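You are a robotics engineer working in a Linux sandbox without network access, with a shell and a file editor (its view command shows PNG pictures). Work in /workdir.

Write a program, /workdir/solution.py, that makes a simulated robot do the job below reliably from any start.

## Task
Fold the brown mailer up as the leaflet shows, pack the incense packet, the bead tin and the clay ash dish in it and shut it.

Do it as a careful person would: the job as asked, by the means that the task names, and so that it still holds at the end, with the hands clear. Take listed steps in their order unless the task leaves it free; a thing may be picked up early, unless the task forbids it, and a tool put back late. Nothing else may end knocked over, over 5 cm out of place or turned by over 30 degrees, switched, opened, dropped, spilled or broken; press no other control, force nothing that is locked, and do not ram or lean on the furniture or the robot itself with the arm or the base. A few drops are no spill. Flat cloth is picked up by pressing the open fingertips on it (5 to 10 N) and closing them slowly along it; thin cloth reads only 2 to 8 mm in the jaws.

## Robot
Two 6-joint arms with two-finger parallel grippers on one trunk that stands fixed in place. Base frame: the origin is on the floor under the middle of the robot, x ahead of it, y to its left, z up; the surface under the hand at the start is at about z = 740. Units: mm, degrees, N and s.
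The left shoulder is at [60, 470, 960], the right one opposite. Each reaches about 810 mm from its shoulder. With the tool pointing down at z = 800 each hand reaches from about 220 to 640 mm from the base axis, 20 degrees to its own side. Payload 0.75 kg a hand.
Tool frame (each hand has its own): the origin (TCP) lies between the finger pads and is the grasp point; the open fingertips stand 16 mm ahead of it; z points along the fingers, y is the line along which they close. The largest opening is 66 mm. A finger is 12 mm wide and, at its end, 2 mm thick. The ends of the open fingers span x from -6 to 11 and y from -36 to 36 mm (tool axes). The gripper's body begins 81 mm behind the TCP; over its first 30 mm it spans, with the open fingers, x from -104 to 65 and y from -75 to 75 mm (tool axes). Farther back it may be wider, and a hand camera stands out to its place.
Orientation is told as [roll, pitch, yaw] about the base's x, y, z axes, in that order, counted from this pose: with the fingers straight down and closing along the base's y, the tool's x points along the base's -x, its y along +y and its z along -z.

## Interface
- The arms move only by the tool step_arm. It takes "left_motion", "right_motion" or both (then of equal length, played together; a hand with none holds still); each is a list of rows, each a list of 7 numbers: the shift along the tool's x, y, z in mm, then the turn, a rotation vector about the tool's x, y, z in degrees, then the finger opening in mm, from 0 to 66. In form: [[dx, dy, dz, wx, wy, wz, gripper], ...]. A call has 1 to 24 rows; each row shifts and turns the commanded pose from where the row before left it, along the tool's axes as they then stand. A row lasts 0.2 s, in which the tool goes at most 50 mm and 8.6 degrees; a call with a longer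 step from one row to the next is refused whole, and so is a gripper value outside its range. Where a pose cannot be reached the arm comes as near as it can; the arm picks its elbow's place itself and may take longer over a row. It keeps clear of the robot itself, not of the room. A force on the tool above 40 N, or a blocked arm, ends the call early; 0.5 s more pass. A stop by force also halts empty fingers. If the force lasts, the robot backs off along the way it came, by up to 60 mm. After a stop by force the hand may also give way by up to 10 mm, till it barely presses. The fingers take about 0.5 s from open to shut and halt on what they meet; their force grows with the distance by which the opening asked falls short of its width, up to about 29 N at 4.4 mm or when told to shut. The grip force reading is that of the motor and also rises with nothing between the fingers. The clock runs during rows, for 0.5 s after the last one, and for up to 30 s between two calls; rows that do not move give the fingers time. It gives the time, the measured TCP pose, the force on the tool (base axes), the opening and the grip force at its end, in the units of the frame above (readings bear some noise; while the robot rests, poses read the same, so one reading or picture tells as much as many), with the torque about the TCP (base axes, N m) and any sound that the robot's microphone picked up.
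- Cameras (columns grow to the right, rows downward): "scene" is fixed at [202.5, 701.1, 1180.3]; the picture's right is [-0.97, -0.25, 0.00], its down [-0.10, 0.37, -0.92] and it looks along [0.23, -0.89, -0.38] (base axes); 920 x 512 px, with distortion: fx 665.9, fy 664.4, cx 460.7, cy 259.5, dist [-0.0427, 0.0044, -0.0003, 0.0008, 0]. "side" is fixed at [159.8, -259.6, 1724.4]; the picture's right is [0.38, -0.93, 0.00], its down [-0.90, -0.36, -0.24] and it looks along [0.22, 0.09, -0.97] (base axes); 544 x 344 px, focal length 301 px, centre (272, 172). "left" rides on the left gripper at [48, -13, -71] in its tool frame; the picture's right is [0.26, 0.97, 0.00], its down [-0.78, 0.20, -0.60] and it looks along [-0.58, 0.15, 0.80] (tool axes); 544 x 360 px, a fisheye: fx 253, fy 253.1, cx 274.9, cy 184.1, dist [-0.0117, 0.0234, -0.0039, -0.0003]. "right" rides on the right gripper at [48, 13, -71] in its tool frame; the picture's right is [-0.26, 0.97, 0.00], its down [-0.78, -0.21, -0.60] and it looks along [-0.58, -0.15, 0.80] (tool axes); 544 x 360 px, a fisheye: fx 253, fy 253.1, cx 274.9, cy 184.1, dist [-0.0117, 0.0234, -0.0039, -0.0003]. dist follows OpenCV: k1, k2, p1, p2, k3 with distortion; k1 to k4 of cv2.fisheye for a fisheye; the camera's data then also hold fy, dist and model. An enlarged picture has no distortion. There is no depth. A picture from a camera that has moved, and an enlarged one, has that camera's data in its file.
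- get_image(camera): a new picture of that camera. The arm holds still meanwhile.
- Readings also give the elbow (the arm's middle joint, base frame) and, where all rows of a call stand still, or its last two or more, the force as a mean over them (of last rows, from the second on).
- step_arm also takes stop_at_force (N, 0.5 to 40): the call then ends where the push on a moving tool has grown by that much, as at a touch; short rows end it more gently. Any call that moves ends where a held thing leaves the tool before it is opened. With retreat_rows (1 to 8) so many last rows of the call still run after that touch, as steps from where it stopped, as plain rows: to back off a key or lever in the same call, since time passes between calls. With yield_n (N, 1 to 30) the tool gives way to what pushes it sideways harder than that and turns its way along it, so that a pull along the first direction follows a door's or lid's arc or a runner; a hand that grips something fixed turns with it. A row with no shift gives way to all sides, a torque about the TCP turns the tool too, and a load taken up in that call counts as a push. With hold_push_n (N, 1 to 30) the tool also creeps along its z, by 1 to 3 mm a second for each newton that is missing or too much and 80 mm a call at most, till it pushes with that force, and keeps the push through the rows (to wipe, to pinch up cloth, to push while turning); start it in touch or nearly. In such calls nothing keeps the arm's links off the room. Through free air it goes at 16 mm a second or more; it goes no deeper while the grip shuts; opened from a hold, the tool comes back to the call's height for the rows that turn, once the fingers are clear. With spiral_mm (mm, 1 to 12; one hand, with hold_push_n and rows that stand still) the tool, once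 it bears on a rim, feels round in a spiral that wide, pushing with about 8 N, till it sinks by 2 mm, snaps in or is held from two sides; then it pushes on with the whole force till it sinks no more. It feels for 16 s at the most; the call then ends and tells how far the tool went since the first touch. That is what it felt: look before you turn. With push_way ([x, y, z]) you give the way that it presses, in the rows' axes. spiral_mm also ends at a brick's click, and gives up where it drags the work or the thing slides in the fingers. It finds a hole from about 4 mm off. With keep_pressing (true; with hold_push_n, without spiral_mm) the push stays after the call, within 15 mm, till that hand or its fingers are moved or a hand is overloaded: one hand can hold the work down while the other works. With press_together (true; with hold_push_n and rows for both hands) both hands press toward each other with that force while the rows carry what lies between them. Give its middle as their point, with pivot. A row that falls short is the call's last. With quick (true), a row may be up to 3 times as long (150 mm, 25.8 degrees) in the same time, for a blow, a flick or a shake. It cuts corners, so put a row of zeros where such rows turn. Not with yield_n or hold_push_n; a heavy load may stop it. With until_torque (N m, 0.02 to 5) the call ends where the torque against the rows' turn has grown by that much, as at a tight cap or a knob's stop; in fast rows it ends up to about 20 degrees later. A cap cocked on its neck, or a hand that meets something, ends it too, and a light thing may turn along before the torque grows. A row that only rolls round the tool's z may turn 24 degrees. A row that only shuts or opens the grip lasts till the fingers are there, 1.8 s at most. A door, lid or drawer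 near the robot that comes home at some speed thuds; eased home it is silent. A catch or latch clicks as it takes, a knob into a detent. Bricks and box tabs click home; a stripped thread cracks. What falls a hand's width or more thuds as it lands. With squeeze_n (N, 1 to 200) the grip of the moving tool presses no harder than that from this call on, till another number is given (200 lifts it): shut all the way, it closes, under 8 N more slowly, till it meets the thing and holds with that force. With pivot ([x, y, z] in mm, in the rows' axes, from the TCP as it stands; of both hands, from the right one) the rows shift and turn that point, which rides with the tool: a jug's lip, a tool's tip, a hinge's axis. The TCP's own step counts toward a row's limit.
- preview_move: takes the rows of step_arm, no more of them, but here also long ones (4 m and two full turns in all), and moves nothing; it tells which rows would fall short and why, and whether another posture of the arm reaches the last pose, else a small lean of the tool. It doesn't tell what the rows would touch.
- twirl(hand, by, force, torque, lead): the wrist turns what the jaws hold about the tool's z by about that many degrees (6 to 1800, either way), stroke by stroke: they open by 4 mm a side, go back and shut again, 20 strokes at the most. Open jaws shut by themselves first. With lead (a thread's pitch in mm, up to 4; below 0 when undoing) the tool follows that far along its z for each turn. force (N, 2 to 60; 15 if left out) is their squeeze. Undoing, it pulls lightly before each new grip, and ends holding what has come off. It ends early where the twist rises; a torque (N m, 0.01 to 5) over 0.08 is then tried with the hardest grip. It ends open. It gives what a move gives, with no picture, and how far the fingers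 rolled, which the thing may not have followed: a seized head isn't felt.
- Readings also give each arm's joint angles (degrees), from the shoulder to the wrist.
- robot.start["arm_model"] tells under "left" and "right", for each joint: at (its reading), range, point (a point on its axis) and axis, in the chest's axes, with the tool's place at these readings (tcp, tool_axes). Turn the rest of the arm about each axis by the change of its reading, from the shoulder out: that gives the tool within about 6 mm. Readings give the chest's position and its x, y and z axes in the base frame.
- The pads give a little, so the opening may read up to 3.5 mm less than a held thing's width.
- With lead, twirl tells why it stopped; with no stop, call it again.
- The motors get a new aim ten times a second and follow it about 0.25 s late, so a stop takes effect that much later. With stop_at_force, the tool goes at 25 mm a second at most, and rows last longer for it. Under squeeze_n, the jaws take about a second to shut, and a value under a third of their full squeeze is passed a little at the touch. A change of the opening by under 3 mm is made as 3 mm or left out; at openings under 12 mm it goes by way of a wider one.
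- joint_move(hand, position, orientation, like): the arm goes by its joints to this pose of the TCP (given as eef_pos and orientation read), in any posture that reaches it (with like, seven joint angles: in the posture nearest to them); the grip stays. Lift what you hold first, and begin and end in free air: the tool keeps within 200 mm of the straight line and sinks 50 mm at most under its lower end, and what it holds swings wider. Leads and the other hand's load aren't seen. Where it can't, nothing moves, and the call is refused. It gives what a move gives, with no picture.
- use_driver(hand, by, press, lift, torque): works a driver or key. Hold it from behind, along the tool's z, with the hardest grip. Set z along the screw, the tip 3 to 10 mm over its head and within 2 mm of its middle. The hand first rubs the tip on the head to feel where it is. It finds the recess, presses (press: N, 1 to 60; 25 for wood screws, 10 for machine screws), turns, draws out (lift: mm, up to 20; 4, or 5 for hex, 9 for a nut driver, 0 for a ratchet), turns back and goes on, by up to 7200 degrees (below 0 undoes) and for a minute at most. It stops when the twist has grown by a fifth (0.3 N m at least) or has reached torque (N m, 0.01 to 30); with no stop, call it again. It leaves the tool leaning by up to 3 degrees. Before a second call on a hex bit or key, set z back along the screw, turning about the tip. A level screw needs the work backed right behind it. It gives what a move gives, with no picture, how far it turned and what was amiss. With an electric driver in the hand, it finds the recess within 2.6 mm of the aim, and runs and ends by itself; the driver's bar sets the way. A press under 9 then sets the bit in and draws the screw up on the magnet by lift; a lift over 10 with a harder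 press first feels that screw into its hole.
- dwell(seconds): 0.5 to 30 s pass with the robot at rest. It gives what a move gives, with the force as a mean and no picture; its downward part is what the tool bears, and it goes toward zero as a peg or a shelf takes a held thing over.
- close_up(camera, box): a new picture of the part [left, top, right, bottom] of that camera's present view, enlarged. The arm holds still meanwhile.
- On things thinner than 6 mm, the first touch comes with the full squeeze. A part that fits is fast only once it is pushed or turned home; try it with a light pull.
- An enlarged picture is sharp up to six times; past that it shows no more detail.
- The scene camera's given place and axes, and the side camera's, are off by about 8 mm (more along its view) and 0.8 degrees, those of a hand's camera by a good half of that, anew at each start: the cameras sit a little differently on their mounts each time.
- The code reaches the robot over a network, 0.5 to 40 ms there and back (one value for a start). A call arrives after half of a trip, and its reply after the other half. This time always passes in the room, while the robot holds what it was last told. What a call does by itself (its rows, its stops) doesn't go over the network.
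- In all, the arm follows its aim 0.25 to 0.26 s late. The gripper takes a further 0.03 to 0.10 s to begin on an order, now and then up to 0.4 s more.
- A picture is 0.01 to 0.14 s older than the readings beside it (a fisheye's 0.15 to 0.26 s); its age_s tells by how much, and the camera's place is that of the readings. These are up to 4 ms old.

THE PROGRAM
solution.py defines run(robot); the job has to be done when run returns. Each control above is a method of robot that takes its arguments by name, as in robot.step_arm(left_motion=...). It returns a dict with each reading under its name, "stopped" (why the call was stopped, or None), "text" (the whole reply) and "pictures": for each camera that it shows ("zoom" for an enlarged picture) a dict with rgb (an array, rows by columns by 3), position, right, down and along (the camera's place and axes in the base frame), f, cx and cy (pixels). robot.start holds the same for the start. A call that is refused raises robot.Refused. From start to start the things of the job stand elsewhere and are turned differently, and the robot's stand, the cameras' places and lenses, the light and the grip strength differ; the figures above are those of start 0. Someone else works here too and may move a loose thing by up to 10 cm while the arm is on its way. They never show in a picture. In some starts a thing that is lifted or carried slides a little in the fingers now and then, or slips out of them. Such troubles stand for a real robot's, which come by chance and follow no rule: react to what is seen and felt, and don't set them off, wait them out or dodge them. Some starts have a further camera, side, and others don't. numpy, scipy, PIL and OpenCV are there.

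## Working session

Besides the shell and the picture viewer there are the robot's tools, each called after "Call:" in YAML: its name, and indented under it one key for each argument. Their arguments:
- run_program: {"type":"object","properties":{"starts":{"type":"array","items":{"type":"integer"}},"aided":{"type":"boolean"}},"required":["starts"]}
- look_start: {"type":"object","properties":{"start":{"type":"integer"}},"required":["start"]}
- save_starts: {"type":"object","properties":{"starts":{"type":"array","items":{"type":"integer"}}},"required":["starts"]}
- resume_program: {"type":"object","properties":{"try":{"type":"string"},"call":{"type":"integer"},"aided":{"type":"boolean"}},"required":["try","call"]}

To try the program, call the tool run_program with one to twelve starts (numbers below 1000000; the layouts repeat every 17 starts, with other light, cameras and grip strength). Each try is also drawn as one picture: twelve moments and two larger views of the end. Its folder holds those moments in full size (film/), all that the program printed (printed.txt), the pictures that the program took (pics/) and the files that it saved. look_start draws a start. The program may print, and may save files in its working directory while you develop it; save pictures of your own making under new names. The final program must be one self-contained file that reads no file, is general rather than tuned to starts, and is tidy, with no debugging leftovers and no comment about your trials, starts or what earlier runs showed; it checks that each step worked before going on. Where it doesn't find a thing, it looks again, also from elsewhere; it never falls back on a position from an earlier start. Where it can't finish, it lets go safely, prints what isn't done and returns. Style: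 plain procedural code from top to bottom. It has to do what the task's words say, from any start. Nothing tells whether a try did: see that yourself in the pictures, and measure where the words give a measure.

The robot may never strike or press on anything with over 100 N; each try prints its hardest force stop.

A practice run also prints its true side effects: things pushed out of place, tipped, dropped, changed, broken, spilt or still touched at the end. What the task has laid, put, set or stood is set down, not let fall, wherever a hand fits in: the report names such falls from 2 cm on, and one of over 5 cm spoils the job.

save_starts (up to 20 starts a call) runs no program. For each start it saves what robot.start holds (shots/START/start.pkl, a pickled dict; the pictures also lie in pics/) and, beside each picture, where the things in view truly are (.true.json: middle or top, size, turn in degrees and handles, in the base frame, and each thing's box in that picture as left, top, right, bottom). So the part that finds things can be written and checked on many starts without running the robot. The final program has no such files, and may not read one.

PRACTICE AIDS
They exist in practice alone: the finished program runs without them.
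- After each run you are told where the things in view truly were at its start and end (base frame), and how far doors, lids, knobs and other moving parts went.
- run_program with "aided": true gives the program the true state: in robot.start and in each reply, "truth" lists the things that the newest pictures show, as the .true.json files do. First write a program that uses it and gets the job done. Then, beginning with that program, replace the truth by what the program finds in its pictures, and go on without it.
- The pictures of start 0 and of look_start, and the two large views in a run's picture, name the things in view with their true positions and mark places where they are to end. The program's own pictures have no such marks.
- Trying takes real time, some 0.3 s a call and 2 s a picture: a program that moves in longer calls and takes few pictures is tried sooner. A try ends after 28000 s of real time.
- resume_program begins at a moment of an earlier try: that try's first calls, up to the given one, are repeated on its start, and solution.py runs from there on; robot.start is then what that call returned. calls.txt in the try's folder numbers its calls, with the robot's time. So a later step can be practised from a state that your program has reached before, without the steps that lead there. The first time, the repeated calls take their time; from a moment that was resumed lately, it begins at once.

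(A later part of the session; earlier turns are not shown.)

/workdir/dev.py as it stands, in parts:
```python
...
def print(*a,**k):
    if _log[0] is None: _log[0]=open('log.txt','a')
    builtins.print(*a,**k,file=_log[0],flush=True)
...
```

View /workdir/packed_092.png

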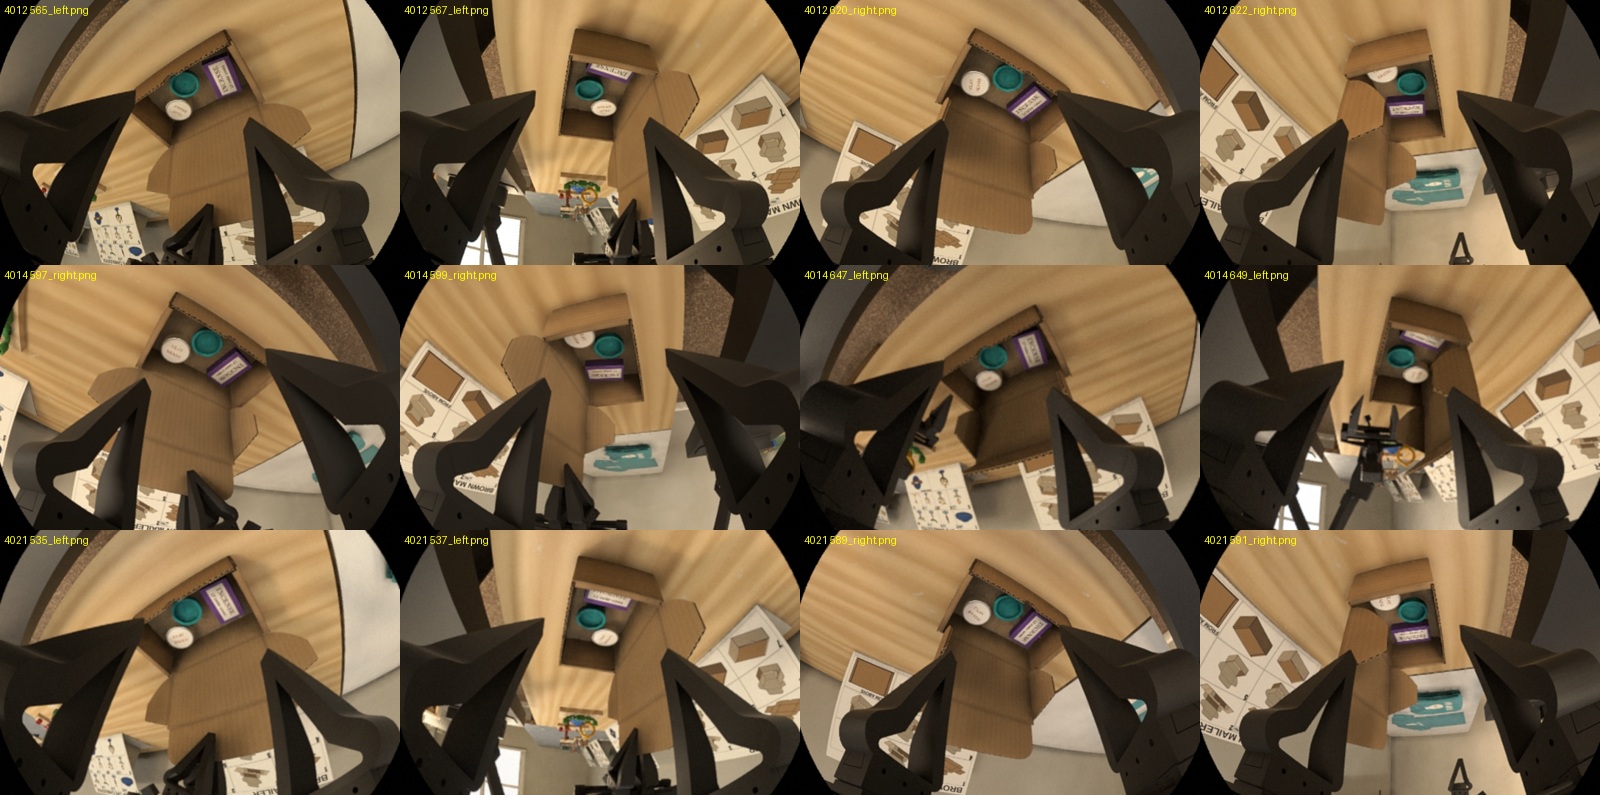

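Call:
run_program:
  starts: [4024,4025,4026,4027,4028]

```text
start 4024: the program ran to its end; ended at 1184 s after 632 calls; force stops 0; side effects: none; picture: runs/093_start4024/film.png
truly, at the start (base frame, mm): brown mailer middle [357.0, -145.0, 741.0], turned -97.0 degrees; incense packet middle [308.0, -463.0, 749.0], turned -121.0 degrees; brown mailer inside top [361.0, -146.0, 743.0], turned -97.0 degrees; bead tin middle [405.0, 168.0, 749.0], turned 162.0 degrees; clay ash dish middle [497.0, -410.0, 748.0], turned 48.0 degrees; brown mailer left front ear middle [287.0, -22.0, 741.0], turned to -0.0 degrees (shut 90.0, open 0.0); brown mailer left outer wall middle [372.0, -21.0, 741.0], turned to -0.0 degrees (shut 90.0, open 0.0); brown mailer front wall middle [273.0, -135.0, 741.0], turned to 0.0 degrees (shut 90.0, open 0.0); brown mailer left wall top middle [376.0, 13.0, 741.0], turned to 0.0 degrees (shut 90.0, open 0.0); brown mailer left inner wall middle [381.0, 47.0, 741.0], turned to 0.0 degrees (shut 90.0, open 0.0); brown mailer right inner wall middle [334.0, -338.0, 741.0], turned to 0.0 degrees (shut 90.0, open 0.0); brown mailer right wall top middle [338.0, -304.0, 741.0], turned to 0.0 degrees (shut 90.0, open 0.0); brown mailer right outer wall middle [342.0, -269.0, 741.0], turned to -0.0 degrees (shut 90.0, open 0.0); brown mailer left back ear middle [454.0, -42.0, 741.0], turned to 0.0 degrees (shut 90.0, open 0.0); brown mailer right back ear middle [427.0, -268.0, 741.0], turned to 0.0 degrees (shut 90.0, open 0.0); brown mailer back wall middle [442.0, -156.0, 741.0], turned to -0.0 degrees (shut 90.0, open 0.0)
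truly, at the end (base frame, mm): brown mailer middle [373.0, 34.0, 741.0], turned -93.0 degrees; incense packet middle [380.0, 81.0, 752.0], turned -5.0 degrees; brown mailer inside top [377.0, 34.0, 743.0], turned -93.0 degrees; bead tin middle [391.0, -16.0, 752.0], turned 72.0 degrees; clay ash dish middle [358.0, 24.0, 751.0], turned 165.0 degrees; brown mailer left wall top middle [379.0, 124.0, 805.0], turned to 82.5 degrees (shut 90.0, open 0.0); brown mailer left front ear middle [348.0, 126.0, 772.0], turned to 89.5 degrees (shut 90.0, open 0.0); brown mailer left outer wall middle [379.0, 127.0, 773.0], turned to 89.6 degrees (shut 90.0, open 0.0); brown mailer left inner wall middle [379.0, 120.0, 774.0], turned to 96.8 degrees (shut 90.0, open 0.0); brown mailer left lid wing middle [380.0, 115.0, 779.0], turned to 92.7 degrees (shut 90.0, open 0.0); brown mailer left back ear middle [408.0, 122.0, 771.0], turned to 89.5 degrees (shut 90.0, open 0.0); brown mailer right wall top middle [368.0, -56.0, 805.0], turned to 82.6 degrees (shut 90.0, open 0.0); folded teal t-shirt middle [435.0, 500.0, 771.0], turned -89.0 degrees; brown mailer right front ear middle [338.0, -54.0, 772.0], turned to 89.5 degrees (shut 90.0, open 0.0); brown mailer right outer wall middle [368.0, -60.0, 773.0], turned to 89.6 degrees (shut 90.0, open 0.0); brown mailer lid middle [374.0, 34.0, 802.0], turned to 91.4 degrees (shut 90.0, open 0.0)
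truly, parts that move: brown mailer left front ear turns from 90 (shut) to 0 (open) degrees: -0 at the start, -30.1 to 145.2 on the way, 89.5 at the end; brown mailer left outer wall turns from 90 (shut) to 0 (open) degrees: -0 at the start, -0.2 to 90.4 on the way, 89.6 at the end; brown mailer front wall turns from 90 (shut) to 0 (open) degrees: 0 at the start, 0 to 149.2 on the way, 89.2 at the end; brown mailer left wall top turns from 90 (shut) to 0 (open) degrees: 0 at the start, -0.9 to 98.6 on the way, 82.5 at the end; brown mailer left inner wall turns from 90 (shut) to 0 (open) degrees: 0 at the start, 0 to 109.6 on the way, 96.8 at the end; brown mailer right inner wall turns from 90 (shut) to 0 (open) degrees: 0 at the start, 0 to 101.7 on the way, 96.7 at the end; brown mailer right wall top turns from 90 (shut) to 0 (open) degrees: 0 at the start, -1 to 98.9 on the way, 82.6 at the end; brown mailer right outer wall turns from 90 (shut) to 0 (open) degrees: -0 at the start, -0.2 to 90.4 on the way, 89.6 at the end
The mailer is folded, packed and shut.

start 4025: the program ran to its end; ended at 1196 s after 633 calls; force stops 0; side effects: none; picture: runs/093_start4025/film.png
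truly, at the start (base frame, mm): brown mailer middle [334.0, 12.0, 741.0], turned -72.0 degrees; incense packet middle [500.0, -375.0, 749.0], turned -170.0 degrees; brown mailer inside top [338.0, 13.0, 743.0], turned -72.0 degrees; bead tin middle [446.0, 296.0, 749.0], turned -21.0 degrees; clay ash dish middle [586.0, -210.0, 748.0], turned 59.0 degrees; brown mailer right inner wall middle [395.0, -173.0, 741.0], turned to 0.0 degrees (shut 90.0, open 0.0); brown mailer right wall top middle [384.0, -140.0, 741.0], turned to 0.0 degrees (shut 90.0, open 0.0); brown mailer right outer wall middle [373.0, -107.0, 741.0], turned to -0.0 degrees (shut 90.0, open 0.0); brown mailer right front ear middle [290.0, -123.0, 741.0], turned to -0.0 degrees (shut 90.0, open 0.0); brown mailer left outer wall middle [295.0, 130.0, 741.0], turned to -0.0 degrees (shut 90.0, open 0.0); brown mailer left back ear middle [378.0, 146.0, 741.0], turned to 0.0 degrees (shut 90.0, open 0.0); brown mailer left wall top middle [284.0, 164.0, 741.0], turned to 0.0 degrees (shut 90.0, open 0.0); brown mailer right back ear middle [450.0, -70.0, 741.0], turned to 0.0 degrees (shut 90.0, open 0.0); brown mailer left inner wall middle [273.0, 196.0, 741.0], turned to 0.0 degrees (shut 90.0, open 0.0); brown mailer left front ear middle [219.0, 93.0, 741.0], turned to -0.0 degrees (shut 90.0, open 0.0); brown mailer back wall middle [415.0, 39.0, 741.0], turned to -0.0 degrees (shut 90.0, open 0.0)
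truly, at the end (base frame, mm): brown mailer middle [378.0, 33.0, 741.0], turned -92.0 degrees; incense packet middle [384.0, 80.0, 752.0], turned -9.0 degrees; brown mailer inside top [382.0, 33.0, 743.0], turned -92.0 degrees; bead tin middle [397.0, -16.0, 752.0], turned -126.0 degrees; clay ash dish middle [363.0, 21.0, 751.0], turned 87.0 degrees; brown mailer left wall top middle [382.0, 123.0, 805.0], turned to 83.1 degrees (shut 90.0, open 0.0); brown mailer left front ear middle [351.0, 124.0, 772.0], turned to 89.5 degrees (shut 90.0, open 0.0); clay bough middle [425.0, -455.0, 784.0], turned 0.0 degrees; brown mailer left outer wall middle [382.0, 126.0, 773.0], turned to 89.6 degrees (shut 90.0, open 0.0); brown mailer left lid wing middle [382.0, 114.0, 779.0], turned to 92.0 degrees (shut 90.0, open 0.0); brown mailer left inner wall middle [382.0, 119.0, 774.0], turned to 96.2 degrees (shut 90.0, open 0.0); clay trunk middle [370.0, -513.0, 810.0], turned -90.0 degrees; brown mailer left back ear middle [411.0, 122.0, 771.0], turned to 89.5 degrees (shut 90.0, open 0.0); brown mailer right wall top middle [374.0, -57.0, 805.0], turned to 80.9 degrees (shut 90.0, open 0.0); clay wreath middle [467.0, -513.0, 809.0], turned 0.0 degrees; pegged painting block middle [425.0, -485.0, 756.0], turned -90.0 degrees
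truly, parts that move: brown mailer right inner wall turns from 90 (shut) to 0 (open) degrees: 0 at the start, 0 to 110.1 on the way, 98.3 at the end; brown mailer right wall top turns from 90 (shut) to 0 (open) degrees: 0 at the start, -0.7 to 99.2 on the way, 80.9 at the end; brown mailer right outer wall turns from 90 (shut) to 0 (open) degrees: -0 at the start, -0.1 to 90.4 on the way, 89.6 at the end; brown mailer right front ear turns from 90 (shut) to 0 (open) degrees: -0 at the start, -29.1 to 147.1 on the way, 89.5 at the end; brown mailer left outer wall turns from 90 (shut) to 0 (open) degrees: -0 at the start, -0.2 to 90.4 on the way, 89.6 at the end; brown mailer left back ear turns from 90 (shut) to 0 (open) degrees: 0 at the start, -31.4 to 144.9 on the way, 89.5 at the end; brown mailer left wall top turns from 90 (shut) to 0 (open) degrees: 0 at the start, -0.8 to 98.9 on the way, 83.1 at the end; brown mailer right back ear turns from 90 (shut) to 0 (open) degrees: 0 at the start, -31.4 to 147 on the way, 89.5 at the end
The mailer is folded, packed and shut.

start 4026: the program ran to its end; ended at 1168 s after 621 calls; force stops 0; side effects: none; picture: runs/093_start4026/film.png
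truly, at the start (base frame, mm): brown mailer middle [366.0, 60.0, 741.0], turned -110.0 degrees; incense packet middle [389.0, -275.0, 749.0], turned 97.0 degrees; brown mailer inside top [370.0, 58.0, 743.0], turned -110.0 degrees; bead tin middle [435.0, 345.0, 749.0], turned -60.0 degrees; clay ash dish middle [466.0, -223.0, 748.0], turned -9.0 degrees; brown mailer left outer wall middle [408.0, 177.0, 741.0], turned to -0.0 degrees (shut 90.0, open 0.0); brown mailer left front ear middle [325.0, 195.0, 741.0], turned to -0.0 degrees (shut 90.0, open 0.0); brown mailer left wall top middle [420.0, 210.0, 741.0], turned to 0.0 degrees (shut 90.0, open 0.0); brown mailer left inner wall middle [432.0, 242.0, 741.0], turned to 0.0 degrees (shut 90.0, open 0.0); brown mailer left back ear middle [484.0, 138.0, 741.0], turned to 0.0 degrees (shut 90.0, open 0.0); brown mailer front wall middle [286.0, 89.0, 741.0], turned to 0.0 degrees (shut 90.0, open 0.0); brown mailer back wall middle [446.0, 31.0, 741.0], turned to -0.0 degrees (shut 90.0, open 0.0); brown mailer right inner wall middle [300.0, -123.0, 741.0], turned to 0.0 degrees (shut 90.0, open 0.0); brown mailer right wall top middle [311.0, -91.0, 741.0], turned to 0.0 degrees (shut 90.0, open 0.0); brown mailer left lid wing middle [561.0, 101.0, 741.0], turned to 0.0 degrees (shut 90.0, open 0.0); brown mailer right outer wall middle [323.0, -58.0, 741.0], turned to -0.0 degrees (shut 90.0, open 0.0)
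truly, at the end (base frame, mm): brown mailer middle [377.0, 34.0, 741.0], turned -93.0 degrees; incense packet middle [378.0, 81.0, 752.0], turned -179.0 degrees; brown mailer inside top [381.0, 34.0, 743.0], turned -93.0 degrees; bead tin middle [401.0, -15.0, 752.0], turned -162.0 degrees; clay ash dish middle [362.0, 20.0, 751.0], turned 75.0 degrees; clay trunk middle [370.0, -413.0, 810.0], turned -90.0 degrees; clay bough middle [425.0, -355.0, 784.0], turned 0.0 degrees; brown mailer left wall top middle [381.0, 124.0, 805.0], turned to 86.5 degrees (shut 90.0, open 0.0); clay wreath middle [467.0, -413.0, 809.0], turned 0.0 degrees; brown mailer left front ear middle [351.0, 125.0, 772.0], turned to 89.5 degrees (shut 90.0, open 0.0); pegged painting block middle [425.0, -385.0, 756.0], turned -90.0 degrees; brown mailer left outer wall middle [382.0, 127.0, 773.0], turned to 89.6 degrees (shut 90.0, open 0.0); brown mailer left lid wing middle [382.0, 115.0, 779.0], turned to 92.4 degrees (shut 90.0, open 0.0); brown mailer left inner wall middle [381.0, 120.0, 774.0], turned to 92.9 degrees (shut 90.0, open 0.0); brown mailer left back ear middle [411.0, 122.0, 771.0], turned to 89.5 degrees (shut 90.0, open 0.0); brown mailer right wall top middle [372.0, -56.0, 805.0], turned to 80.4 degrees (shut 90.0, open 0.0)
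truly, parts that move: brown mailer left outer wall turns from 90 (shut) to 0 (open) degrees: -0 at the start, -1 to 90.4 on the way, 89.6 at the end; brown mailer left front ear turns from 90 (shut) to 0 (open) degrees: -0 at the start, -41.1 to 146.1 on the way, 89.5 at the end; brown mailer left wall top turns from 90 (shut) to 0 (open) degrees: 0 at the start, -1 to 99 on the way, 86.5 at the end; brown mailer left inner wall turns from 90 (shut) to 0 (open) degrees: 0 at the start, 0 to 110 on the way, 92.9 at the end; brown mailer left back ear turns from 90 (shut) to 0 (open) degrees: 0 at the start, -31.6 to 146.8 on the way, 89.5 at the end; brown mailer front wall turns from 90 (shut) to 0 (open) degrees: 0 at the start, 0 to 152.1 on the way, 89.2 at the end; brown mailer back wall turns from 90 (shut) to 0 (open) degrees: -0 at the start, -0.1 to 92 on the way, 91.2 at the end; brown mailer right inner wall turns from 90 (shut) to 0 (open) degrees: 0 at the start, 0 to 110.1 on the way, 98.9 at the end
The mailer is folded, packed and shut.

start 4027: the program ran to its end; ended at 1146 s after 600 calls; force stops 0; side effects: none; picture: runs/093_start4027/film.png
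truly, at the start (base frame, mm): brown mailer middle [342.0, -92.0, 741.0], turned -92.0 degrees; incense packet middle [436.0, -360.0, 749.0], turned 11.0 degrees; brown mailer inside top [346.0, -92.0, 743.0], turned -92.0 degrees; bead tin middle [267.0, 169.0, 749.0], turned -30.0 degrees; clay ash dish middle [425.0, -445.0, 748.0], turned 13.0 degrees; brown mailer left front ear middle [263.0, 25.0, 741.0], turned to -0.0 degrees (shut 90.0, open 0.0); brown mailer front wall middle [257.0, -89.0, 741.0], turned to 0.0 degrees (shut 90.0, open 0.0); brown mailer left outer wall middle [348.0, 33.0, 741.0], turned to -0.0 degrees (shut 90.0, open 0.0); brown mailer left wall top middle [349.0, 67.0, 741.0], turned to 0.0 degrees (shut 90.0, open 0.0); brown mailer left inner wall middle [351.0, 102.0, 741.0], turned to 0.0 degrees (shut 90.0, open 0.0); brown mailer left back ear middle [431.0, 18.0, 741.0], turned to 0.0 degrees (shut 90.0, open 0.0); brown mailer back wall middle [428.0, -96.0, 741.0], turned to -0.0 degrees (shut 90.0, open 0.0); brown mailer right front ear middle [253.0, -202.0, 741.0], turned to -0.0 degrees (shut 90.0, open 0.0); clay bough middle [425.0, -555.0, 784.0], turned 0.0 degrees; brown mailer right inner wall middle [334.0, -286.0, 741.0], turned to 0.0 degrees (shut 90.0, open 0.0); brown mailer right outer wall middle [337.0, -217.0, 741.0], turned to -0.0 degrees (shut 90.0, open 0.0)
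truly, at the end (base frame, mm): brown mailer middle [367.0, 31.0, 741.0], turned -93.0 degrees; incense packet middle [373.0, 78.0, 752.0], turned 169.0 degrees; bead tin middle [389.0, -19.0, 752.0], turned -121.0 degrees; clay ash dish middle [351.0, 20.0, 751.0], turned 130.0 degrees; brown mailer left wall top middle [372.0, 121.0, 805.0], turned to 81.9 degrees (shut 90.0, open 0.0); brown mailer left front ear middle [342.0, 123.0, 772.0], turned to 89.5 degrees (shut 90.0, open 0.0); brown mailer left outer wall middle [373.0, 124.0, 773.0], turned to 89.6 degrees (shut 90.0, open 0.0); brown mailer left lid wing middle [373.0, 112.0, 779.0], turned to 90.5 degrees (shut 90.0, open 0.0); brown mailer left inner wall middle [372.0, 117.0, 774.0], turned to 97.4 degrees (shut 90.0, open 0.0); brown mailer left back ear middle [402.0, 119.0, 771.0], turned to 89.5 degrees (shut 90.0, open 0.0); folded teal t-shirt middle [385.0, 500.0, 771.0], turned -89.0 degrees; brown mailer right wall top middle [362.0, -59.0, 805.0], turned to 82.6 degrees (shut 90.0, open 0.0); folded teal t-shirt middle [390.0, 507.0, 750.0], turned -91.0 degrees; brown mailer right front ear middle [332.0, -57.0, 772.0], turned to 89.5 degrees (shut 90.0, open 0.0); brown mailer right outer wall middle [362.0, -63.0, 773.0], turned to 89.6 degrees (shut 90.0, open 0.0); brown mailer lid middle [368.0, 31.0, 802.0], turned to 91.3 degrees (shut 90.0, open 0.0)
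truly, parts that move: brown mailer left front ear turns from 90 (shut) to 0 (open) degrees: -0 at the start, -41 to 151.5 on the way, 89.5 at the end; brown mailer front wall turns from 90 (shut) to 0 (open) degrees: 0 at the start, 0 to 152 on the way, 89.2 at the end; brown mailer left outer wall turns from 90 (shut) to 0 (open) degrees: -0 at the start, -0.2 to 90.4 on the way, 89.6 at the end; brown mailer left wall top turns from 90 (shut) to 0 (open) degrees: 0 at the start, -0.7 to 99 on the way, 81.9 at the end; brown mailer left inner wall turns from 90 (shut) to 0 (open) degrees: 0 at the start, 0 to 109.9 on the way, 97.4 at the end; brown mailer left back ear turns from 90 (shut) to 0 (open) degrees: 0 at the start, -34.2 to 145.5 on the way, 89.5 at the end; brown mailer back wall turns from 90 (shut) to 0 (open) degrees: -0 at the start, -0.1 to 92.5 on the way, 91.2 at the end; brown mailer right front ear turns from 90 (shut) to 0 (open) degrees: -0 at the start, -41 to 149.6 on the way, 89.5 at the end
The mailer is folded, packed and shut.

start 4028: the program ran to its end; ended at 1409 s after 761 calls; force stops 0; side effects: none; picture: runs/093_start4028/film.png
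truly, at the start (base frame, mm): brown mailer middle [379.0, -41.0, 741.0], turned -128.0 degrees; incense packet middle [375.0, -304.0, 749.0], turned 80.0 degrees; brown mailer inside top [383.0, -43.0, 743.0], turned -128.0 degrees; bead tin middle [403.0, 263.0, 749.0], turned -176.0 degrees; clay ash dish middle [266.0, -305.0, 748.0], turned 52.0 degrees; brown mailer left front ear middle [382.0, 101.0, 741.0], turned to -0.0 degrees (shut 90.0, open 0.0); brown mailer front wall middle [312.0, 12.0, 741.0], turned to 0.0 degrees (shut 90.0, open 0.0); brown mailer right back ear middle [376.0, -182.0, 741.0], turned to 0.0 degrees (shut 90.0, open 0.0); brown mailer right wall top middle [282.0, -167.0, 741.0], turned to 0.0 degrees (shut 90.0, open 0.0); brown mailer right inner wall middle [261.0, -194.0, 741.0], turned to 0.0 degrees (shut 90.0, open 0.0); brown mailer left outer wall middle [456.0, 58.0, 741.0], turned to -0.0 degrees (shut 90.0, open 0.0); brown mailer right outer wall middle [303.0, -139.0, 741.0], turned to -0.0 degrees (shut 90.0, open 0.0); brown mailer right lid wing middle [449.0, -227.0, 741.0], turned to 0.0 degrees (shut 90.0, open 0.0); brown mailer left wall top middle [477.0, 86.0, 741.0], turned to 0.0 degrees (shut 90.0, open 0.0); brown mailer left inner wall middle [498.0, 113.0, 741.0], turned to 0.0 degrees (shut 90.0, open 0.0); brown mailer back wall middle [447.0, -93.0, 741.0], turned to -0.0 degrees (shut 90.0, open 0.0)
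truly, at the end (base frame, mm): brown mailer middle [380.0, 23.0, 741.0], turned -91.0 degrees; incense packet middle [390.0, 77.0, 752.0], turned 172.0 degrees; brown mailer inside top [384.0, 23.0, 743.0], turned -91.0 degrees; clay ash dish middle [369.0, 20.0, 751.0], turned 141.0 degrees; brown mailer left wall top middle [382.0, 113.0, 805.0], turned to 84.9 degrees (shut 90.0, open 0.0); brown mailer left lid wing middle [379.0, 104.0, 792.0], turned to 91.6 degrees (shut 90.0, open 0.0); brown mailer left front ear middle [351.0, 114.0, 772.0], turned to 89.5 degrees (shut 90.0, open 0.0); brown mailer left outer wall middle [382.0, 116.0, 773.0], turned to 89.6 degrees (shut 90.0, open 0.0); brown mailer left inner wall middle [382.0, 109.0, 774.0], turned to 94.4 degrees (shut 90.0, open 0.0); brown mailer left back ear middle [412.0, 112.0, 772.0], turned to 89.5 degrees (shut 90.0, open 0.0); brown mailer right wall top middle [378.0, -67.0, 805.0], turned to 81.1 degrees (shut 90.0, open 0.0); clay bough middle [425.0, -505.0, 784.0], turned 0.0 degrees; brown mailer right lid wing middle [376.0, -58.0, 792.0], turned to 92.3 degrees (shut 90.0, open 0.0); brown mailer right front ear middle [347.0, -67.0, 772.0], turned to 89.5 degrees (shut 90.0, open 0.0); brown mailer right outer wall middle [377.0, -71.0, 773.0], turned to 89.6 degrees (shut 90.0, open 0.0); clay trunk middle [370.0, -563.0, 810.0], turned -90.0 degrees
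truly, parts that move: brown mailer left front ear turns from 90 (shut) to 0 (open) degrees: -0 at the start, -36.3 to 147.4 on the way, 89.5 at the end; brown mailer front wall turns from 90 (shut) to 0 (open) degrees: 0 at the start, 0 to 150.8 on the way, 89.4 at the end; brown mailer right back ear turns from 90 (shut) to 0 (open) degrees: 0 at the start, -32.4 to 144 on the way, 89.5 at the end; brown mailer right wall top turns from 90 (shut) to 0 (open) degrees: 0 at the start, -0.6 to 99.1 on the way, 81.1 at the end; brown mailer right inner wall turns from 90 (shut) to 0 (open) degrees: 0 at the start, 0 to 108.9 on the way, 98.2 at the end; brown mailer left outer wall turns from 90 (shut) to 0 (open) degrees: -0 at the start, -0.2 to 90.4 on the way, 89.6 at the end; brown mailer right outer wall turns from 90 (shut) to 0 (open) degrees: -0 at the start, -0.1 to 90.4 on the way, 89.6 at the end; brown mailer right lid wing turns from 90 (shut) to 0 (open) degrees: 0 at the start, 0 to 155.9 on the way, 92.3 at the end
Not yet done: shut the lid
Not yet done: shut the lid
Not yet done: shut the lid
Not yet done: shut the lid
Stopped: could not shut the lid. Not done: shut it.
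```

```bash
cd /workdir && python3 - <<'E'
from PIL import Image, ImageDraw
import glob
ps=sorted(glob.glob('runs/093_start4028/pics/*.png'))
print([p.split('/')[-1] for p in ps[-44:]])
E
sed -n 575,765p runs/093_start4028/calls.txt | awk '{printf "%s:%s%s ", $1,substr($4,1,1),""} END{print ""}'
```

```text
['511_left.png', '513_left.png', '516_left.png', '532_left.png', '535_left.png', '546_left.png', '548_left.png', '552_right.png', '572_left.png', '574_left.png', '584_left.png', '586_left.png', '602_left.png', '604_left.png', '615_right.png', '617_right.png', '633_right.png', '635_right.png', '639_right.png', '641_right.png', '649_left.png', '651_left.png', '666_left.png', '668_left.png', '710_left.png', '712_left.png', '715_right.png', '717_right.png', '725_left.png', '727_left.png', '745_left.png', '747_left.png', '750_right.png', '752_right.png', '761_left.png', '763_left.png', '782_left.png', '784_left.png', '787_right.png', '789_right.png', '797_left.png', '799_left.png', '818_left.png', '820_left.png']
575:s 576:g 577:s 578:g 579:s 580:s 581:s 582:g 583:s 584:g 585:s 586:s 587:s 588:s 589:s 590:s 591:s 592:g 593:s 594:g 595:s 596:s 597:s 598:s 599:s 600:s 601:s 602:s 603:s 604:d 605:s 606:s 607:s 608:g 609:s 610:g 611:s 612:s 613:s 614:s 615:s 616:s 617:s 618:s 619:s 620:s 621:s 622:s 623:s 624:s 625:s 626:s 627:s 628:s 629:s 630:s 631:s 632:s 633:s 634:s 635:s 636:s 637:s 638:s 639:s 640:s 641:s 642:s 643:s 644:d 645:s 646:s 647:s 648:s 649:s 650:s 651:g 652:s 653:g 654:s 655:s 656:g 657:s 658:g 659:s 660:s 661:s 662:s 663:s 664:s 665:s 666:g 667:s 668:g 669:s 670:s 671:s 672:s 673:s 674:s 675:s 676:s 677:s 678:d 679:s 680:s 681:s 682:s 683:s 684:s 685:g 686:s 687:g 688:s 689:s 690:g 691:s 692:g 693:s 694:s 695:s 696:s 697:s 698:s 699:s 700:s 701:g 702:s 703:g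 704:s 705:s 706:s 707:s 708:s 709:s 710:s 711:s 712:s 713:s 714:d 715:s 716:s 717:s 718:s 719:s 720:s 721:g 722:s 723:g 724:s 725:s 726:g 727:s 728:g 729:s 730:s 731:s 732:s 733:s 734:s 735:s 736:g 737:s 738:g 739:s 740:s 741:s 742:s 743:s 744:s 745:s 746:s 747:s 748:s 749:d 750:s 751:s 752:s 753:s 754:s 755:s 756:g 757:s 758:g 759:s 760:s 761:s 
```

```bash
cd /workdir && python3 - <<'E'
from PIL import Image, ImageDraw
names=['639_right','649_left','666_left','710_left','712_left','715_right']
W,H=544,360
M=Image.new('RGB',(W*3,H*2))
for k,n in enumerate(names):
    im=Image.open('runs/093_start4028/pics/%s.png'%n).convert('RGB').point(lambda v:255*(v/255)**0.75)
    ImageDraw.Draw(im).text((4,4),n,fill=(255,255,0))
    M.paste(im,(W*(k%3),H*(k//3)))
M.save('fail_4028.png')
E
```

```text
(no output)
```

View /workdir/fail_4028.png

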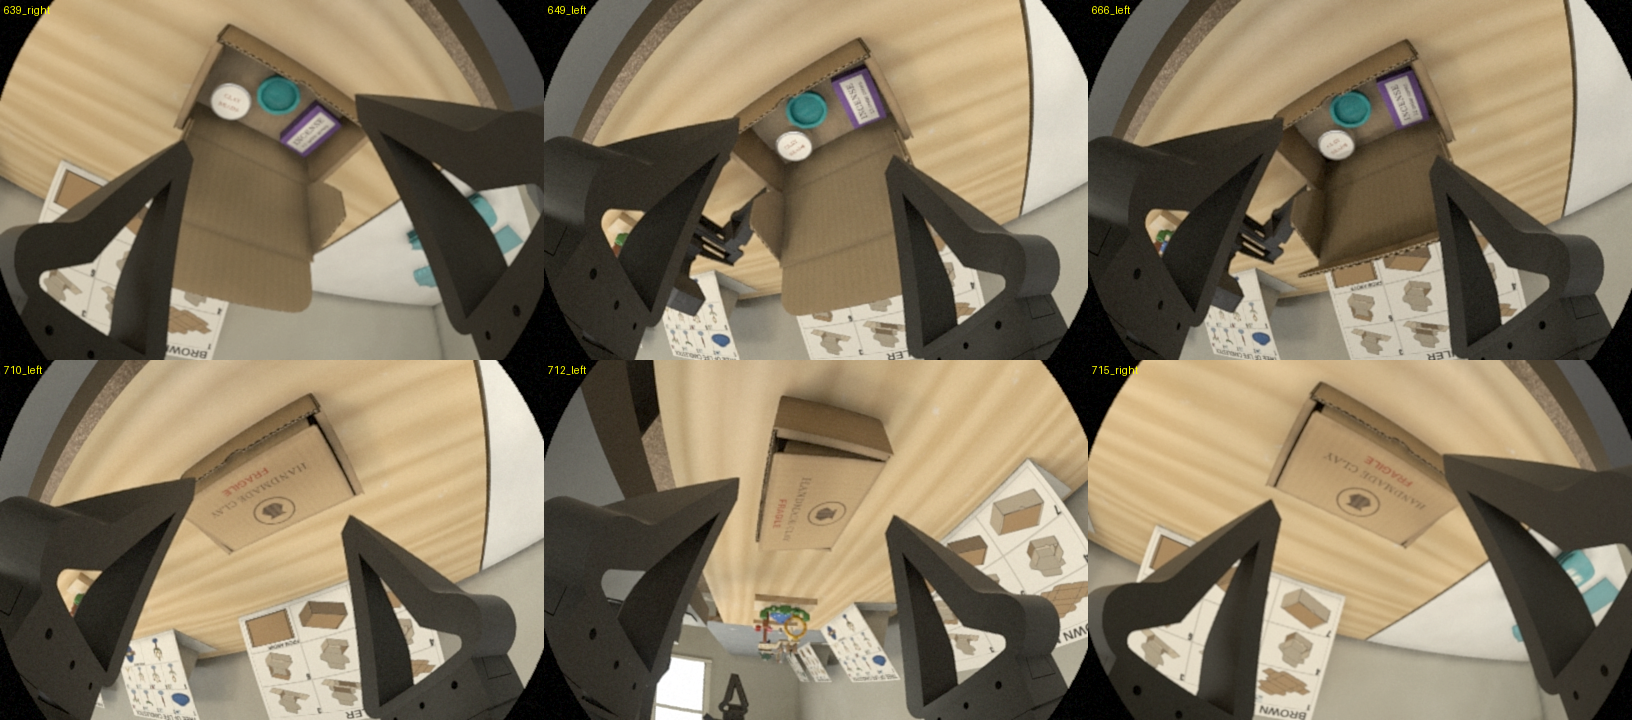

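```bash
cd /workdir && cat pack.py | sed -n 1,255p | grep -n "" | sed -n 150,255p | cut -d: -f2-; grep -n "^SIZES\|^PACKING\|^CELL" -A2 *.py | grep -v "^cand\|^fallback\|^solution\|^final" | head -20
cat > solution.py <<'E'
def run(robot):
    for k,v in robot.start.items():
        if 'force' in k or 'eef' in k: print(k,v)
    seen={}
    for cam,box in (('scene',[380,180,860,450]),('left',[0,0,544,360]),('right',[0,0,544,360])):
        r=robot.close_up(camera=cam,box=box)
        for t in r.get('truth',[]): seen[t['name']]=t
    with open('state.txt','w') as f:
        for n,t in seen.items():
            if 'mailer' in n or n in('incense packet','bead tin','clay ash dish'): print(n,{k:v for k,v in t.items() if k in('centre','yaw','now','tilt','size')},file=f)
E
```

```text
# ---------------------------------------------------------------- room to work

WORK_LIE = np.array([368.0, 36, -90])


def work_area(lie):
    """Points of the table that the blank covers at a lie, or over which the hands work low down."""
    grid = patch(np.zeros(3), 350, 10.0).reshape(-1, 3)
    x, y = np.abs(grid[:, 0]), grid[:, 1]
    origin, frame = lie_frame(lie)
    body, beside, lid = (x <= 240) & (np.abs(y) <= 110), np.abs(y + 10) <= 30, (x <= 140) & (y > 0) & (y < 290)
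    return origin + grid[body | beside | lid] @ frame.T


def swept_area(job, lie):
    """Points of the table over which the flat blank slides on its way to a lie."""
    points, way = in_mailer_frame(job, mailer_points(job)), map(lie_frame, np.linspace(job.lie, lie, 24))
    return np.concatenate([origin + points @ frame.T for origin, frame in way])


def radius(name):
    return np.hypot(*SIZES[name]) / 2 if name == "incense packet" else 25


def free_place(job, thing, lie, needed):
    """The nearest place beside the lid's lie where the table is bare and out of the way."""
    origin, frame = lie_frame(lie)
    side, reach = SIDE[hand_for(job, thing)], radius(thing.name) + 12
    places = [origin + frame @ [side * x, y, 0] for x in range(180, 301, 10) for y in range(70, 211, 10)]
    others = [other for other in job.things.values() if other is not thing]
    bare = [(camera, colours(camera)["brown"]) for camera in job.table_views]
    for place in sorted(places, key=lambda place: np.linalg.norm(place - thing.place)):
        around = patch(place, reach, 6.0).reshape(-1, 3)
        around = around[(np.linalg.norm(around - place, axis=1) < reach)
                        & (np.linalg.norm(around - thing.place, axis=1) > radius(thing.name) + 15)]
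        if needed.query(place)[0] > reach + 3 \
                and all(np.linalg.norm(place - other.place) > reach + radius(other.name) + 12 for other in others) \
                and np.max([from_above(camera, brown, around) for camera, brown in bare], 0).min(initial=1) > 0.3:
            return place
    raise Failed("there is no room to put the %s aside" % thing.name)


def make_room(job, needed):
    """Put aside the things that lie on some needed points of the table."""
    for name in SIZES:
        for _ in range(5):
            if cKDTree(needed).query(job.things[name].place)[0] > radius(name) + 6:
                break
            place = free_place(job, job.things[name], WORK_LIE, cKDTree(np.r_[needed, work_area(WORK_LIE)]))
            if not handle(job, name, 0, lambda hand: put_down(job, hand, name, place, aim_pose(job, hand)[1])):
                find_things(job, [name])
        else:
            raise Failed("could not put the %s aside" % name)


# ---------------------------------------------------------------- packing

PACKING = {"incense packet": (48, 2), "bead tin": (50, 23), "clay ash dish": (0, -14)}


def packing_lean(y):
    """How far a hand must lean away from the standing lid, with its fingertips so far back in the box."""
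    return np.interp(y, [-16, 0, 22], [5, 13, 27])


def room_at(job, points, others):
    """How near some points in the mailer's frame come to any of some things."""
    points = job.origin + points @ job.frame.T
    return min([beyond_rim(other.name, other.yaw, *(points - other.place).T[:2]).min() for other in others], default=99)


def clearance(job, name, place, others):
    """How near a thing set at a place in the box, or the fingers beside it, would come to other things."""
    length, width = SIZES[name]
    rim = [[width / 2 * cos(a), width / 2 * sin(a) + (length - width) / 2 * np.sign(sin(a)), 0]
           for a in range(5, 360, 10)]
    fingers = [[s * (width / 2 + out), y, 0] for s in (1, -1) for out in (4, 9) for y in (-9, 0, 9)]
    return room_at(job, place + np.r_[rim, fingers], others)


def put_in(job, hand, name, place):
    """Set the carried thing on the mailer's floor."""
    R = packing_axes(packing_lean(place[1]))
    p, back = gripping(place, R, 0)[0], R[:, 2] / R[2, 2]
    here, R_here = aim_pose(job, hand)
    play(job, {hand: line_path(job, hand, [(here + 50 * Z, R_here, 0)])})
    travel(job, hand, *placed_station(job, p + 85 * back + 12 * Z, R, 0)[:3])
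    job.probe("over")
    arrive(job, hand, box_path(job, hand, [(p + 70 * back, R, 0), (p + 22 * Z, R, 0)], 16))
    set_down(job, hand, *placed_station(job, p, R, SIZES[name][1] + 7)[:3], 13)
    move(job, hand, [(p + 20 * Z, R, job.arm[hand].grip), (p + 95 * back, R, job.arm[hand].grip)], step=14)


def shove(job, thing, x):
    """Push a thing along the floor with shut fingers, to an end of the box, where open ones do not fit."""
    place, way = in_mailer_frame(job, thing.place), np.sign(x)
    others = [other for other in job.packed.values() if other is not thing]
    rim = np.array([place[0] - way * thing.width / 2, min(place[1] + 5, 23), place[2] + 4])
    gap = max(range(6, 13), key=lambda gap: min(gap, room_at(job, rim - gap * way * X + [6 * Y, -6 * Y], others)))
    hand, R = "left" if way > 0 else "right", packing_axes(packing_lean(rim[1]))
    approach(job, hand, *gripping(rim - gap * way * X, R, 0), -90 * R[:, 2])
    job.probe("beside")
    move(job, hand, [gripping(rim + (x - place[0] - 5 * way) * X + Z, R, 0)], step=5)
    insist(job, hand, 1)
    job.probe("shoved")
    leave(job, hand, 3 * Z - 10 * way * X, -90 * R[:, 2])
--
--
--
--
--
--
--
--
--
--
--
--
pack.py:207:PACKING = {"incense packet": (48, 2), "bead tin": (50, 23), "clay ash dish": (0, -14)}
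pack.py-208-
pack.py-209-
--
see.py:5:CELL = 3.0
see.py-6-MAP = np.stack(np.meshgrid(np.arange(90, 820, CELL), np.arange(-780, 780, CELL), [TABLE], indexing="ij"), -1)[:, :, 0]
see.py-7-
--
```

Call:
resume_program:
  try: "093_start4028"
  call: 644
  aided: true

```text
start 4028: the program ran to its end; ended at 1195 s after 3 calls; force stops 0; side effects: mailer lid is still touched; mailer right side is still touched; picture: runs/094_start4028/film.png
truly, at the start (base frame, mm): brown mailer middle [379.0, -41.0, 741.0], turned -128.0 degrees; incense packet middle [375.0, -304.0, 749.0], turned 80.0 degrees; brown mailer inside top [383.0, -43.0, 743.0], turned -128.0 degrees; bead tin middle [403.0, 263.0, 749.0], turned -176.0 degrees; clay ash dish middle [266.0, -305.0, 748.0], turned 52.0 degrees; brown mailer left front ear middle [382.0, 101.0, 741.0], turned to -0.0 degrees (shut 90.0, open 0.0); brown mailer front wall middle [312.0, 12.0, 741.0], turned to 0.0 degrees (shut 90.0, open 0.0); brown mailer right back ear middle [376.0, -182.0, 741.0], turned to 0.0 degrees (shut 90.0, open 0.0); brown mailer right wall top middle [282.0, -167.0, 741.0], turned to 0.0 degrees (shut 90.0, open 0.0); brown mailer right inner wall middle [261.0, -194.0, 741.0], turned to 0.0 degrees (shut 90.0, open 0.0); brown mailer left outer wall middle [456.0, 58.0, 741.0], turned to -0.0 degrees (shut 90.0, open 0.0); brown mailer right outer wall middle [303.0, -139.0, 741.0], turned to -0.0 degrees (shut 90.0, open 0.0); brown mailer right lid wing middle [449.0, -227.0, 741.0], turned to 0.0 degrees (shut 90.0, open 0.0); brown mailer left wall top middle [477.0, 86.0, 741.0], turned to 0.0 degrees (shut 90.0, open 0.0); brown mailer left inner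 wall middle [498.0, 113.0, 741.0], turned to 0.0 degrees (shut 90.0, open 0.0); brown mailer back wall middle [447.0, -93.0, 741.0], turned to -0.0 degrees (shut 90.0, open 0.0)
truly, at the end (base frame, mm): brown mailer middle [385.0, 26.0, 741.0], turned -91.0 degrees; incense packet middle [395.0, 84.0, 752.0], turned 173.0 degrees; brown mailer inside top [389.0, 26.0, 743.0], turned -91.0 degrees; bead tin middle [407.0, -21.0, 752.0], turned 95.0 degrees; clay ash dish middle [373.0, 23.0, 751.0], turned 141.0 degrees; brown mailer right wall top middle [384.0, -64.0, 805.0], turned to 80.7 degrees (shut 90.0, open 0.0); brown mailer tuck flap middle [334.0, 27.0, 796.0], turned to 99.2 degrees (shut 90.0, open 0.0); brown mailer right lid wing middle [380.0, -55.0, 791.0], turned to 92.4 degrees (shut 90.0, open 0.0); brown mailer lid middle [386.0, 26.0, 814.0], turned to 78.2 degrees (shut 90.0, open 0.0); brown mailer right outer wall middle [384.0, -67.0, 773.0], turned to 89.6 degrees (shut 90.0, open 0.0); brown mailer right inner wall middle [384.0, -60.0, 775.0], turned to 98.5 degrees (shut 90.0, open 0.0); brown mailer right front ear middle [353.0, -63.0, 772.0], turned to 89.5 degrees (shut 90.0, open 0.0); brown mailer front wall middle [331.0, 27.0, 773.0], turned to 89.0 degrees (shut 90.0, open 0.0); brown mailer right back ear middle [413.0, -64.0, 771.0], turned to 89.5 degrees (shut 90.0, open 0.0); brown mailer left lid wing middle [383.0, 108.0, 791.0], turned to 91.9 degrees (shut 90.0, open 0.0); brown mailer left wall top middle [387.0, 117.0, 805.0], turned to 85.0 degrees (shut 90.0, open 0.0)
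truly, parts that move: brown mailer left front ear turns from 90 (shut) to 0 (open) degrees: -0 at the start, -36.3 to 147.4 on the way, 89.5 at the end; brown mailer front wall turns from 90 (shut) to 0 (open) degrees: 0 at the start, 0 to 150.8 on the way, 89 at the end; brown mailer right back ear turns from 90 (shut) to 0 (open) degrees: 0 at the start, -32.4 to 144 on the way, 89.5 at the end; brown mailer right wall top turns from 90 (shut) to 0 (open) degrees: 0 at the start, -0.6 to 99.1 on the way, 80.7 at the end; brown mailer right inner wall turns from 90 (shut) to 0 (open) degrees: 0 at the start, 0 to 108.9 on the way, 98.5 at the end; brown mailer left outer wall turns from 90 (shut) to 0 (open) degrees: -0 at the start, -0.2 to 90.4 on the way, 89.6 at the end; brown mailer right outer wall turns from 90 (shut) to 0 (open) degrees: -0 at the start, -0.1 to 90.4 on the way, 89.6 at the end; brown mailer right lid wing turns from 90 (shut) to 0 (open) degrees: 0 at the start, 0 to 155.9 on the way, 92.4 at the end
left_eef_pos [348.2, 27.7, 829.1]
left_wrist_force [1.0, 5.2, 17.3]
left_mean force [-0.58, 5.64, 17.04]
left_grip_force 0.0
right_eef_pos [377.3, -80.2, 816.9]
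right_wrist_force [-0.9, -1.9, 13.8]
right_mean force [0.12, -0.83, 13.25]
right_grip_force 0.0
```

```bash
cd /workdir && cp cand_092.py solution.py && cat runs/094_start4028/state.txt
```

```text
brown mailer {'centre': [385.0, 26.0, 741.0], 'size': [186.0, 108.0, 3.0], 'yaw': -91.0, 'tilt': 0}
incense packet {'centre': [395.0, 84.0, 752.0], 'size': [70.0, 44.0, 18.0], 'yaw': 173.0, 'tilt': 0}
brown mailer inside {'size': [142.0, 81.0], 'yaw': -91.0}
bead tin {'centre': [407.0, -21.0, 752.0], 'size': [50.0, 50.0, 18.0], 'yaw': 95.0, 'tilt': 0}
clay ash dish {'centre': [373.0, 23.0, 751.0], 'size': [50.0, 48.0, 17.0], 'yaw': 141.0, 'tilt': 0}
brown mailer right wall top {'centre': [384.0, -64.0, 805.0], 'now': 80.7}
brown mailer tuck flap {'centre': [334.0, 27.0, 796.0], 'now': 99.2}
brown mailer right lid wing {'centre': [380.0, -55.0, 791.0], 'now': 92.4}
brown mailer lid {'centre': [386.0, 26.0, 814.0], 'now': 78.2}
brown mailer right outer wall {'centre': [384.0, -67.0, 773.0], 'now': 89.6}
brown mailer right inner wall {'centre': [384.0, -60.0, 775.0], 'now': 98.5}
brown mailer right front ear {'centre': [353.0, -63.0, 772.0], 'now': 89.5}
brown mailer front wall {'centre': [331.0, 27.0, 773.0], 'now': 89.0}
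brown mailer right back ear {'centre': [413.0, -64.0, 771.0], 'now': 89.5}
brown mailer left lid wing {'centre': [383.0, 108.0, 791.0], 'now': 91.9}
brown mailer left wall top {'centre': [387.0, 117.0, 805.0], 'now': 85.0}
```

```bash
cd /workdir && python3 - <<'E'
from PIL import Image, ImageDraw
import glob
ps=[p for p in sorted(glob.glob('runs/093_start4028/pics/*.png')) if 430<=int(p.split('/')[-1][:3])<=586]
print([p.split('/')[-1][:-4] for p in ps])
E
sed -n 1,149p pack.py
```

```text
['436_right', '438_right', '450_right', '452_right', '472_right', '474_right', '477_right', '496_left', '498_left', '511_left', '513_left', '516_left', '532_left', '535_left', '546_left', '548_left', '552_right', '572_left', '574_left', '584_left', '586_left']
from work import *

# ---------------------------------------------------------------- finding and carrying the things

TABLE_VIEWS = [((255, 230, 340), (410, 310)), ((400, 130, 340), (440, 330)), ((400, 300, 300), (570, 300)),
               ((330, 300, 330), (330, 470)), ((420, 190, 330), (600, 120)), ((400, 220, 340), (330, 60))]
GRIP_HEIGHT = 10.5


def table_view(job, hand, eye, target):
    """A picture of a part of the table on a hand's own side."""
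    mirror = np.array([1, -SIDE[hand], 1])
    return view_from(job, hand, mirror * eye + TABLE * Z, mirror * [*target, TABLE]).camera


def in_mailer_frame(job, points):
    return (points - job.origin) @ job.frame


def in_box(job, thing):
    return np.all(np.abs(in_mailer_frame(job, thing.place)[:2]) < (85, 52))


def find_things(job, names, hands=tuple(SIDE)):
    """Look over the table from one place after another till the named things have been seen."""
    best = {}
    for eye, target in TABLE_VIEWS:
        for hand in hands:
            job.table_views.append(table_view(job, hand, eye, target))
            for thing in (spot_thing(job.table_views[-1], name, MAP) for name in names):
                if thing.score > (best[thing.name].score if thing.name in best else 0.62) and not in_box(job, thing):
                    best[thing.name] = thing
        if len(best) == len(names):
            job.things.update(best)
            job.probe(("things", best))
            return
    raise Failed("could not find the " + " and the ".join(set(names) - set(best)))


def hand_for(job, thing):
    return "left" if thing.place[1] > 20 else "right"


def gripping(place, R, grip):
    """The pose in which the pads lie on either side of a low thing that stands at a place."""
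    return place + GRIP_HEIGHT * Z + 7 * R[:, 2], R, grip


def packing_axes(lean, tilt=0.0):
    """Tool axes in the mailer's frame: closing from side to side, leaning away from the standing lid."""
    return turn(Y, tilt) @ turn(X, lean) @ tool(-Z, X, Y)


def grip_axes(job, hand, thing, lean):
    """Of the ways to grip a thing across its width, one that suits the arm and keeps the hand off what is around."""
    mailer = cKDTree(mailer_points(job))

    def strain(R):
        joints = [tip_joints(hand, gripping(thing.place + up * Z, R, 0)[0], R) for up in (0, 85)]
        if any(q is None for q in joints):
            return 1e6
        points = hand_points(hand, joints, 66).reshape(-1, 3)
        low = points[points[:, 2] < TABLE + 145]
        return (sum(map(discomfort, joints)) ** 2 / 6 + abs(joints[0][5] + 60) / 12
                + (-SIDE[hand] * (low[:, 1] - thing.place[1])).max() / 2 + max(low[:, 0].max() - 630, 0)
                + 3 * max(175 - points[:, 0].min(), 0)
                + 10 * max(28 - mailer.query(low[low[:, 2] > TABLE + 25])[0].min(), 0))

    yaws = thing.yaw + np.array([90, 270]) if thing.name == "incense packet" else np.arange(0, 360, 15)
    return min((turn(Z, yaw) @ packing_axes(lean) for yaw in yaws), key=strain)


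def pick(job, name, lean):
    """Pick a thing up from the table, after a last look at it from just above; gives the hand that holds it."""
    for _ in range(8):
        thing = job.things[name]
        hand = hand_for(job, thing)
        park(job, OTHER[hand])
        R = grip_axes(job, hand, thing, lean)
        p = gripping(thing.place, R, 66)[0]
        if np.linalg.norm(aim_pose(job, hand)[0] - p) > 70:
            travel(job, hand, p + 95 * Z, R, 66)
        travel(job, hand, p + 42 * Z, R, 66, rest=2)
        seen = spot_thing(hand_view(job, hand).camera, name, patch(thing.place, 170, CELL))
        job.probe(("seen", seen))
        if seen.score < 0.5:
            travel(job, hand, p + 95 * Z, R)
            find_things(job, [name], (hand, OTHER[hand]))
            continue
        job.things[name], twist = seen, (seen.yaw - thing.yaw + 90) % 180 - 90
        if np.linalg.norm(seen.place - thing.place) > 12 or abs(twist) > 10:
            continue
        R = turn(Z, twist) @ R
        p, grip = gripping(seen.place, R, 66)[0], seen.width + 14
        arrive(job, hand, line_path(job, hand, [(p + 26 * Z, R, grip), (p + 2 * Z, R, grip)], 12))
        if tip_pose(job, hand)[0][2] < p[2] + 7:
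            play(job, {hand: line_path(job, hand, [(p, R, grip)] + [(p, R, 0)] * 6)}, squeeze_n=18)
            job.probe("shut")
            if abs(job.reply[hand + "_opening"] + 1.5 - seen.width) < 4:
                job.carrying = True
                return hand
        play(job, {hand: line_path(job, hand, [(p, R, 66)] * 3 + [(p + 42 * Z, R, 66)])}, squeeze_n=200)
    raise Failed("could not get hold of the " + name)


def set_down(job, hand, p, R, grip, highest):
    """Lower the carried thing the last bit, till it stands, and open the fingers, unless it stands too high."""
    play(job, {hand: line_path(job, hand, [(p, R, 0), (p, R, 0, -4 * Z)], 5)})
    height = tip_pose(job, hand)[0][2] - p[2]
    job.probe(("set", height, job.reply[hand + "_opening"]))
    if height > highest:
        raise Failed("what the %s hand carries does not come down" % hand)
    job.carrying = False
    play(job, {hand: line_path(job, hand, [(p, R, grip, -2 * Z), (p, R, grip), (p, R, grip)])}, squeeze_n=200)


def put_down(job, hand, name, place, R):
    """Carry a thing to a place on the table and set it down there."""
    p = gripping(place, R, 0)[0]
    travel(job, hand, p + 45 * Z, R, 0)
    arrive(job, hand, line_path(job, hand, [(p + 14 * Z, R, 0)], 14))
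    set_down(job, hand, p, R, SIZES[name][1] + 14, THING_HEIGHT)
    play(job, {hand: line_path(job, hand, [(p + 95 * Z, R, job.arm[hand].grip)])})
    job.things[name].place = place


def handle(job, name, lean, deliver):
    """Pick a thing up and deliver it; where that fails, put it back. Gives whether all went well."""
    hand = pick(job, name, lean)
    p, R = aim_pose(job, hand)
    try:
        try:
            play(job, {hand: line_path(job, hand, [(p + 40 * Z, R, 0)], 14)})
            deliver(hand)
            return True
        except Failed as trouble:
            if isinstance(trouble, Slipped) or not job.carrying:
                raise
            print("Putting the %s back: %s" % (name, trouble))
            p, R_now = aim_pose(job, hand)
            play(job, {hand: line_path(job, hand, [(p - max(TABLE + 100 - p[2], 0) * R_now[:, 2], R_now, 0)])})
            put_down(job, hand, name, job.things[name].place, R)
    except Slipped:
        print("The %s has slipped out of the fingers." % name)
        job.carrying = False
        back_off(job)
    return False
```

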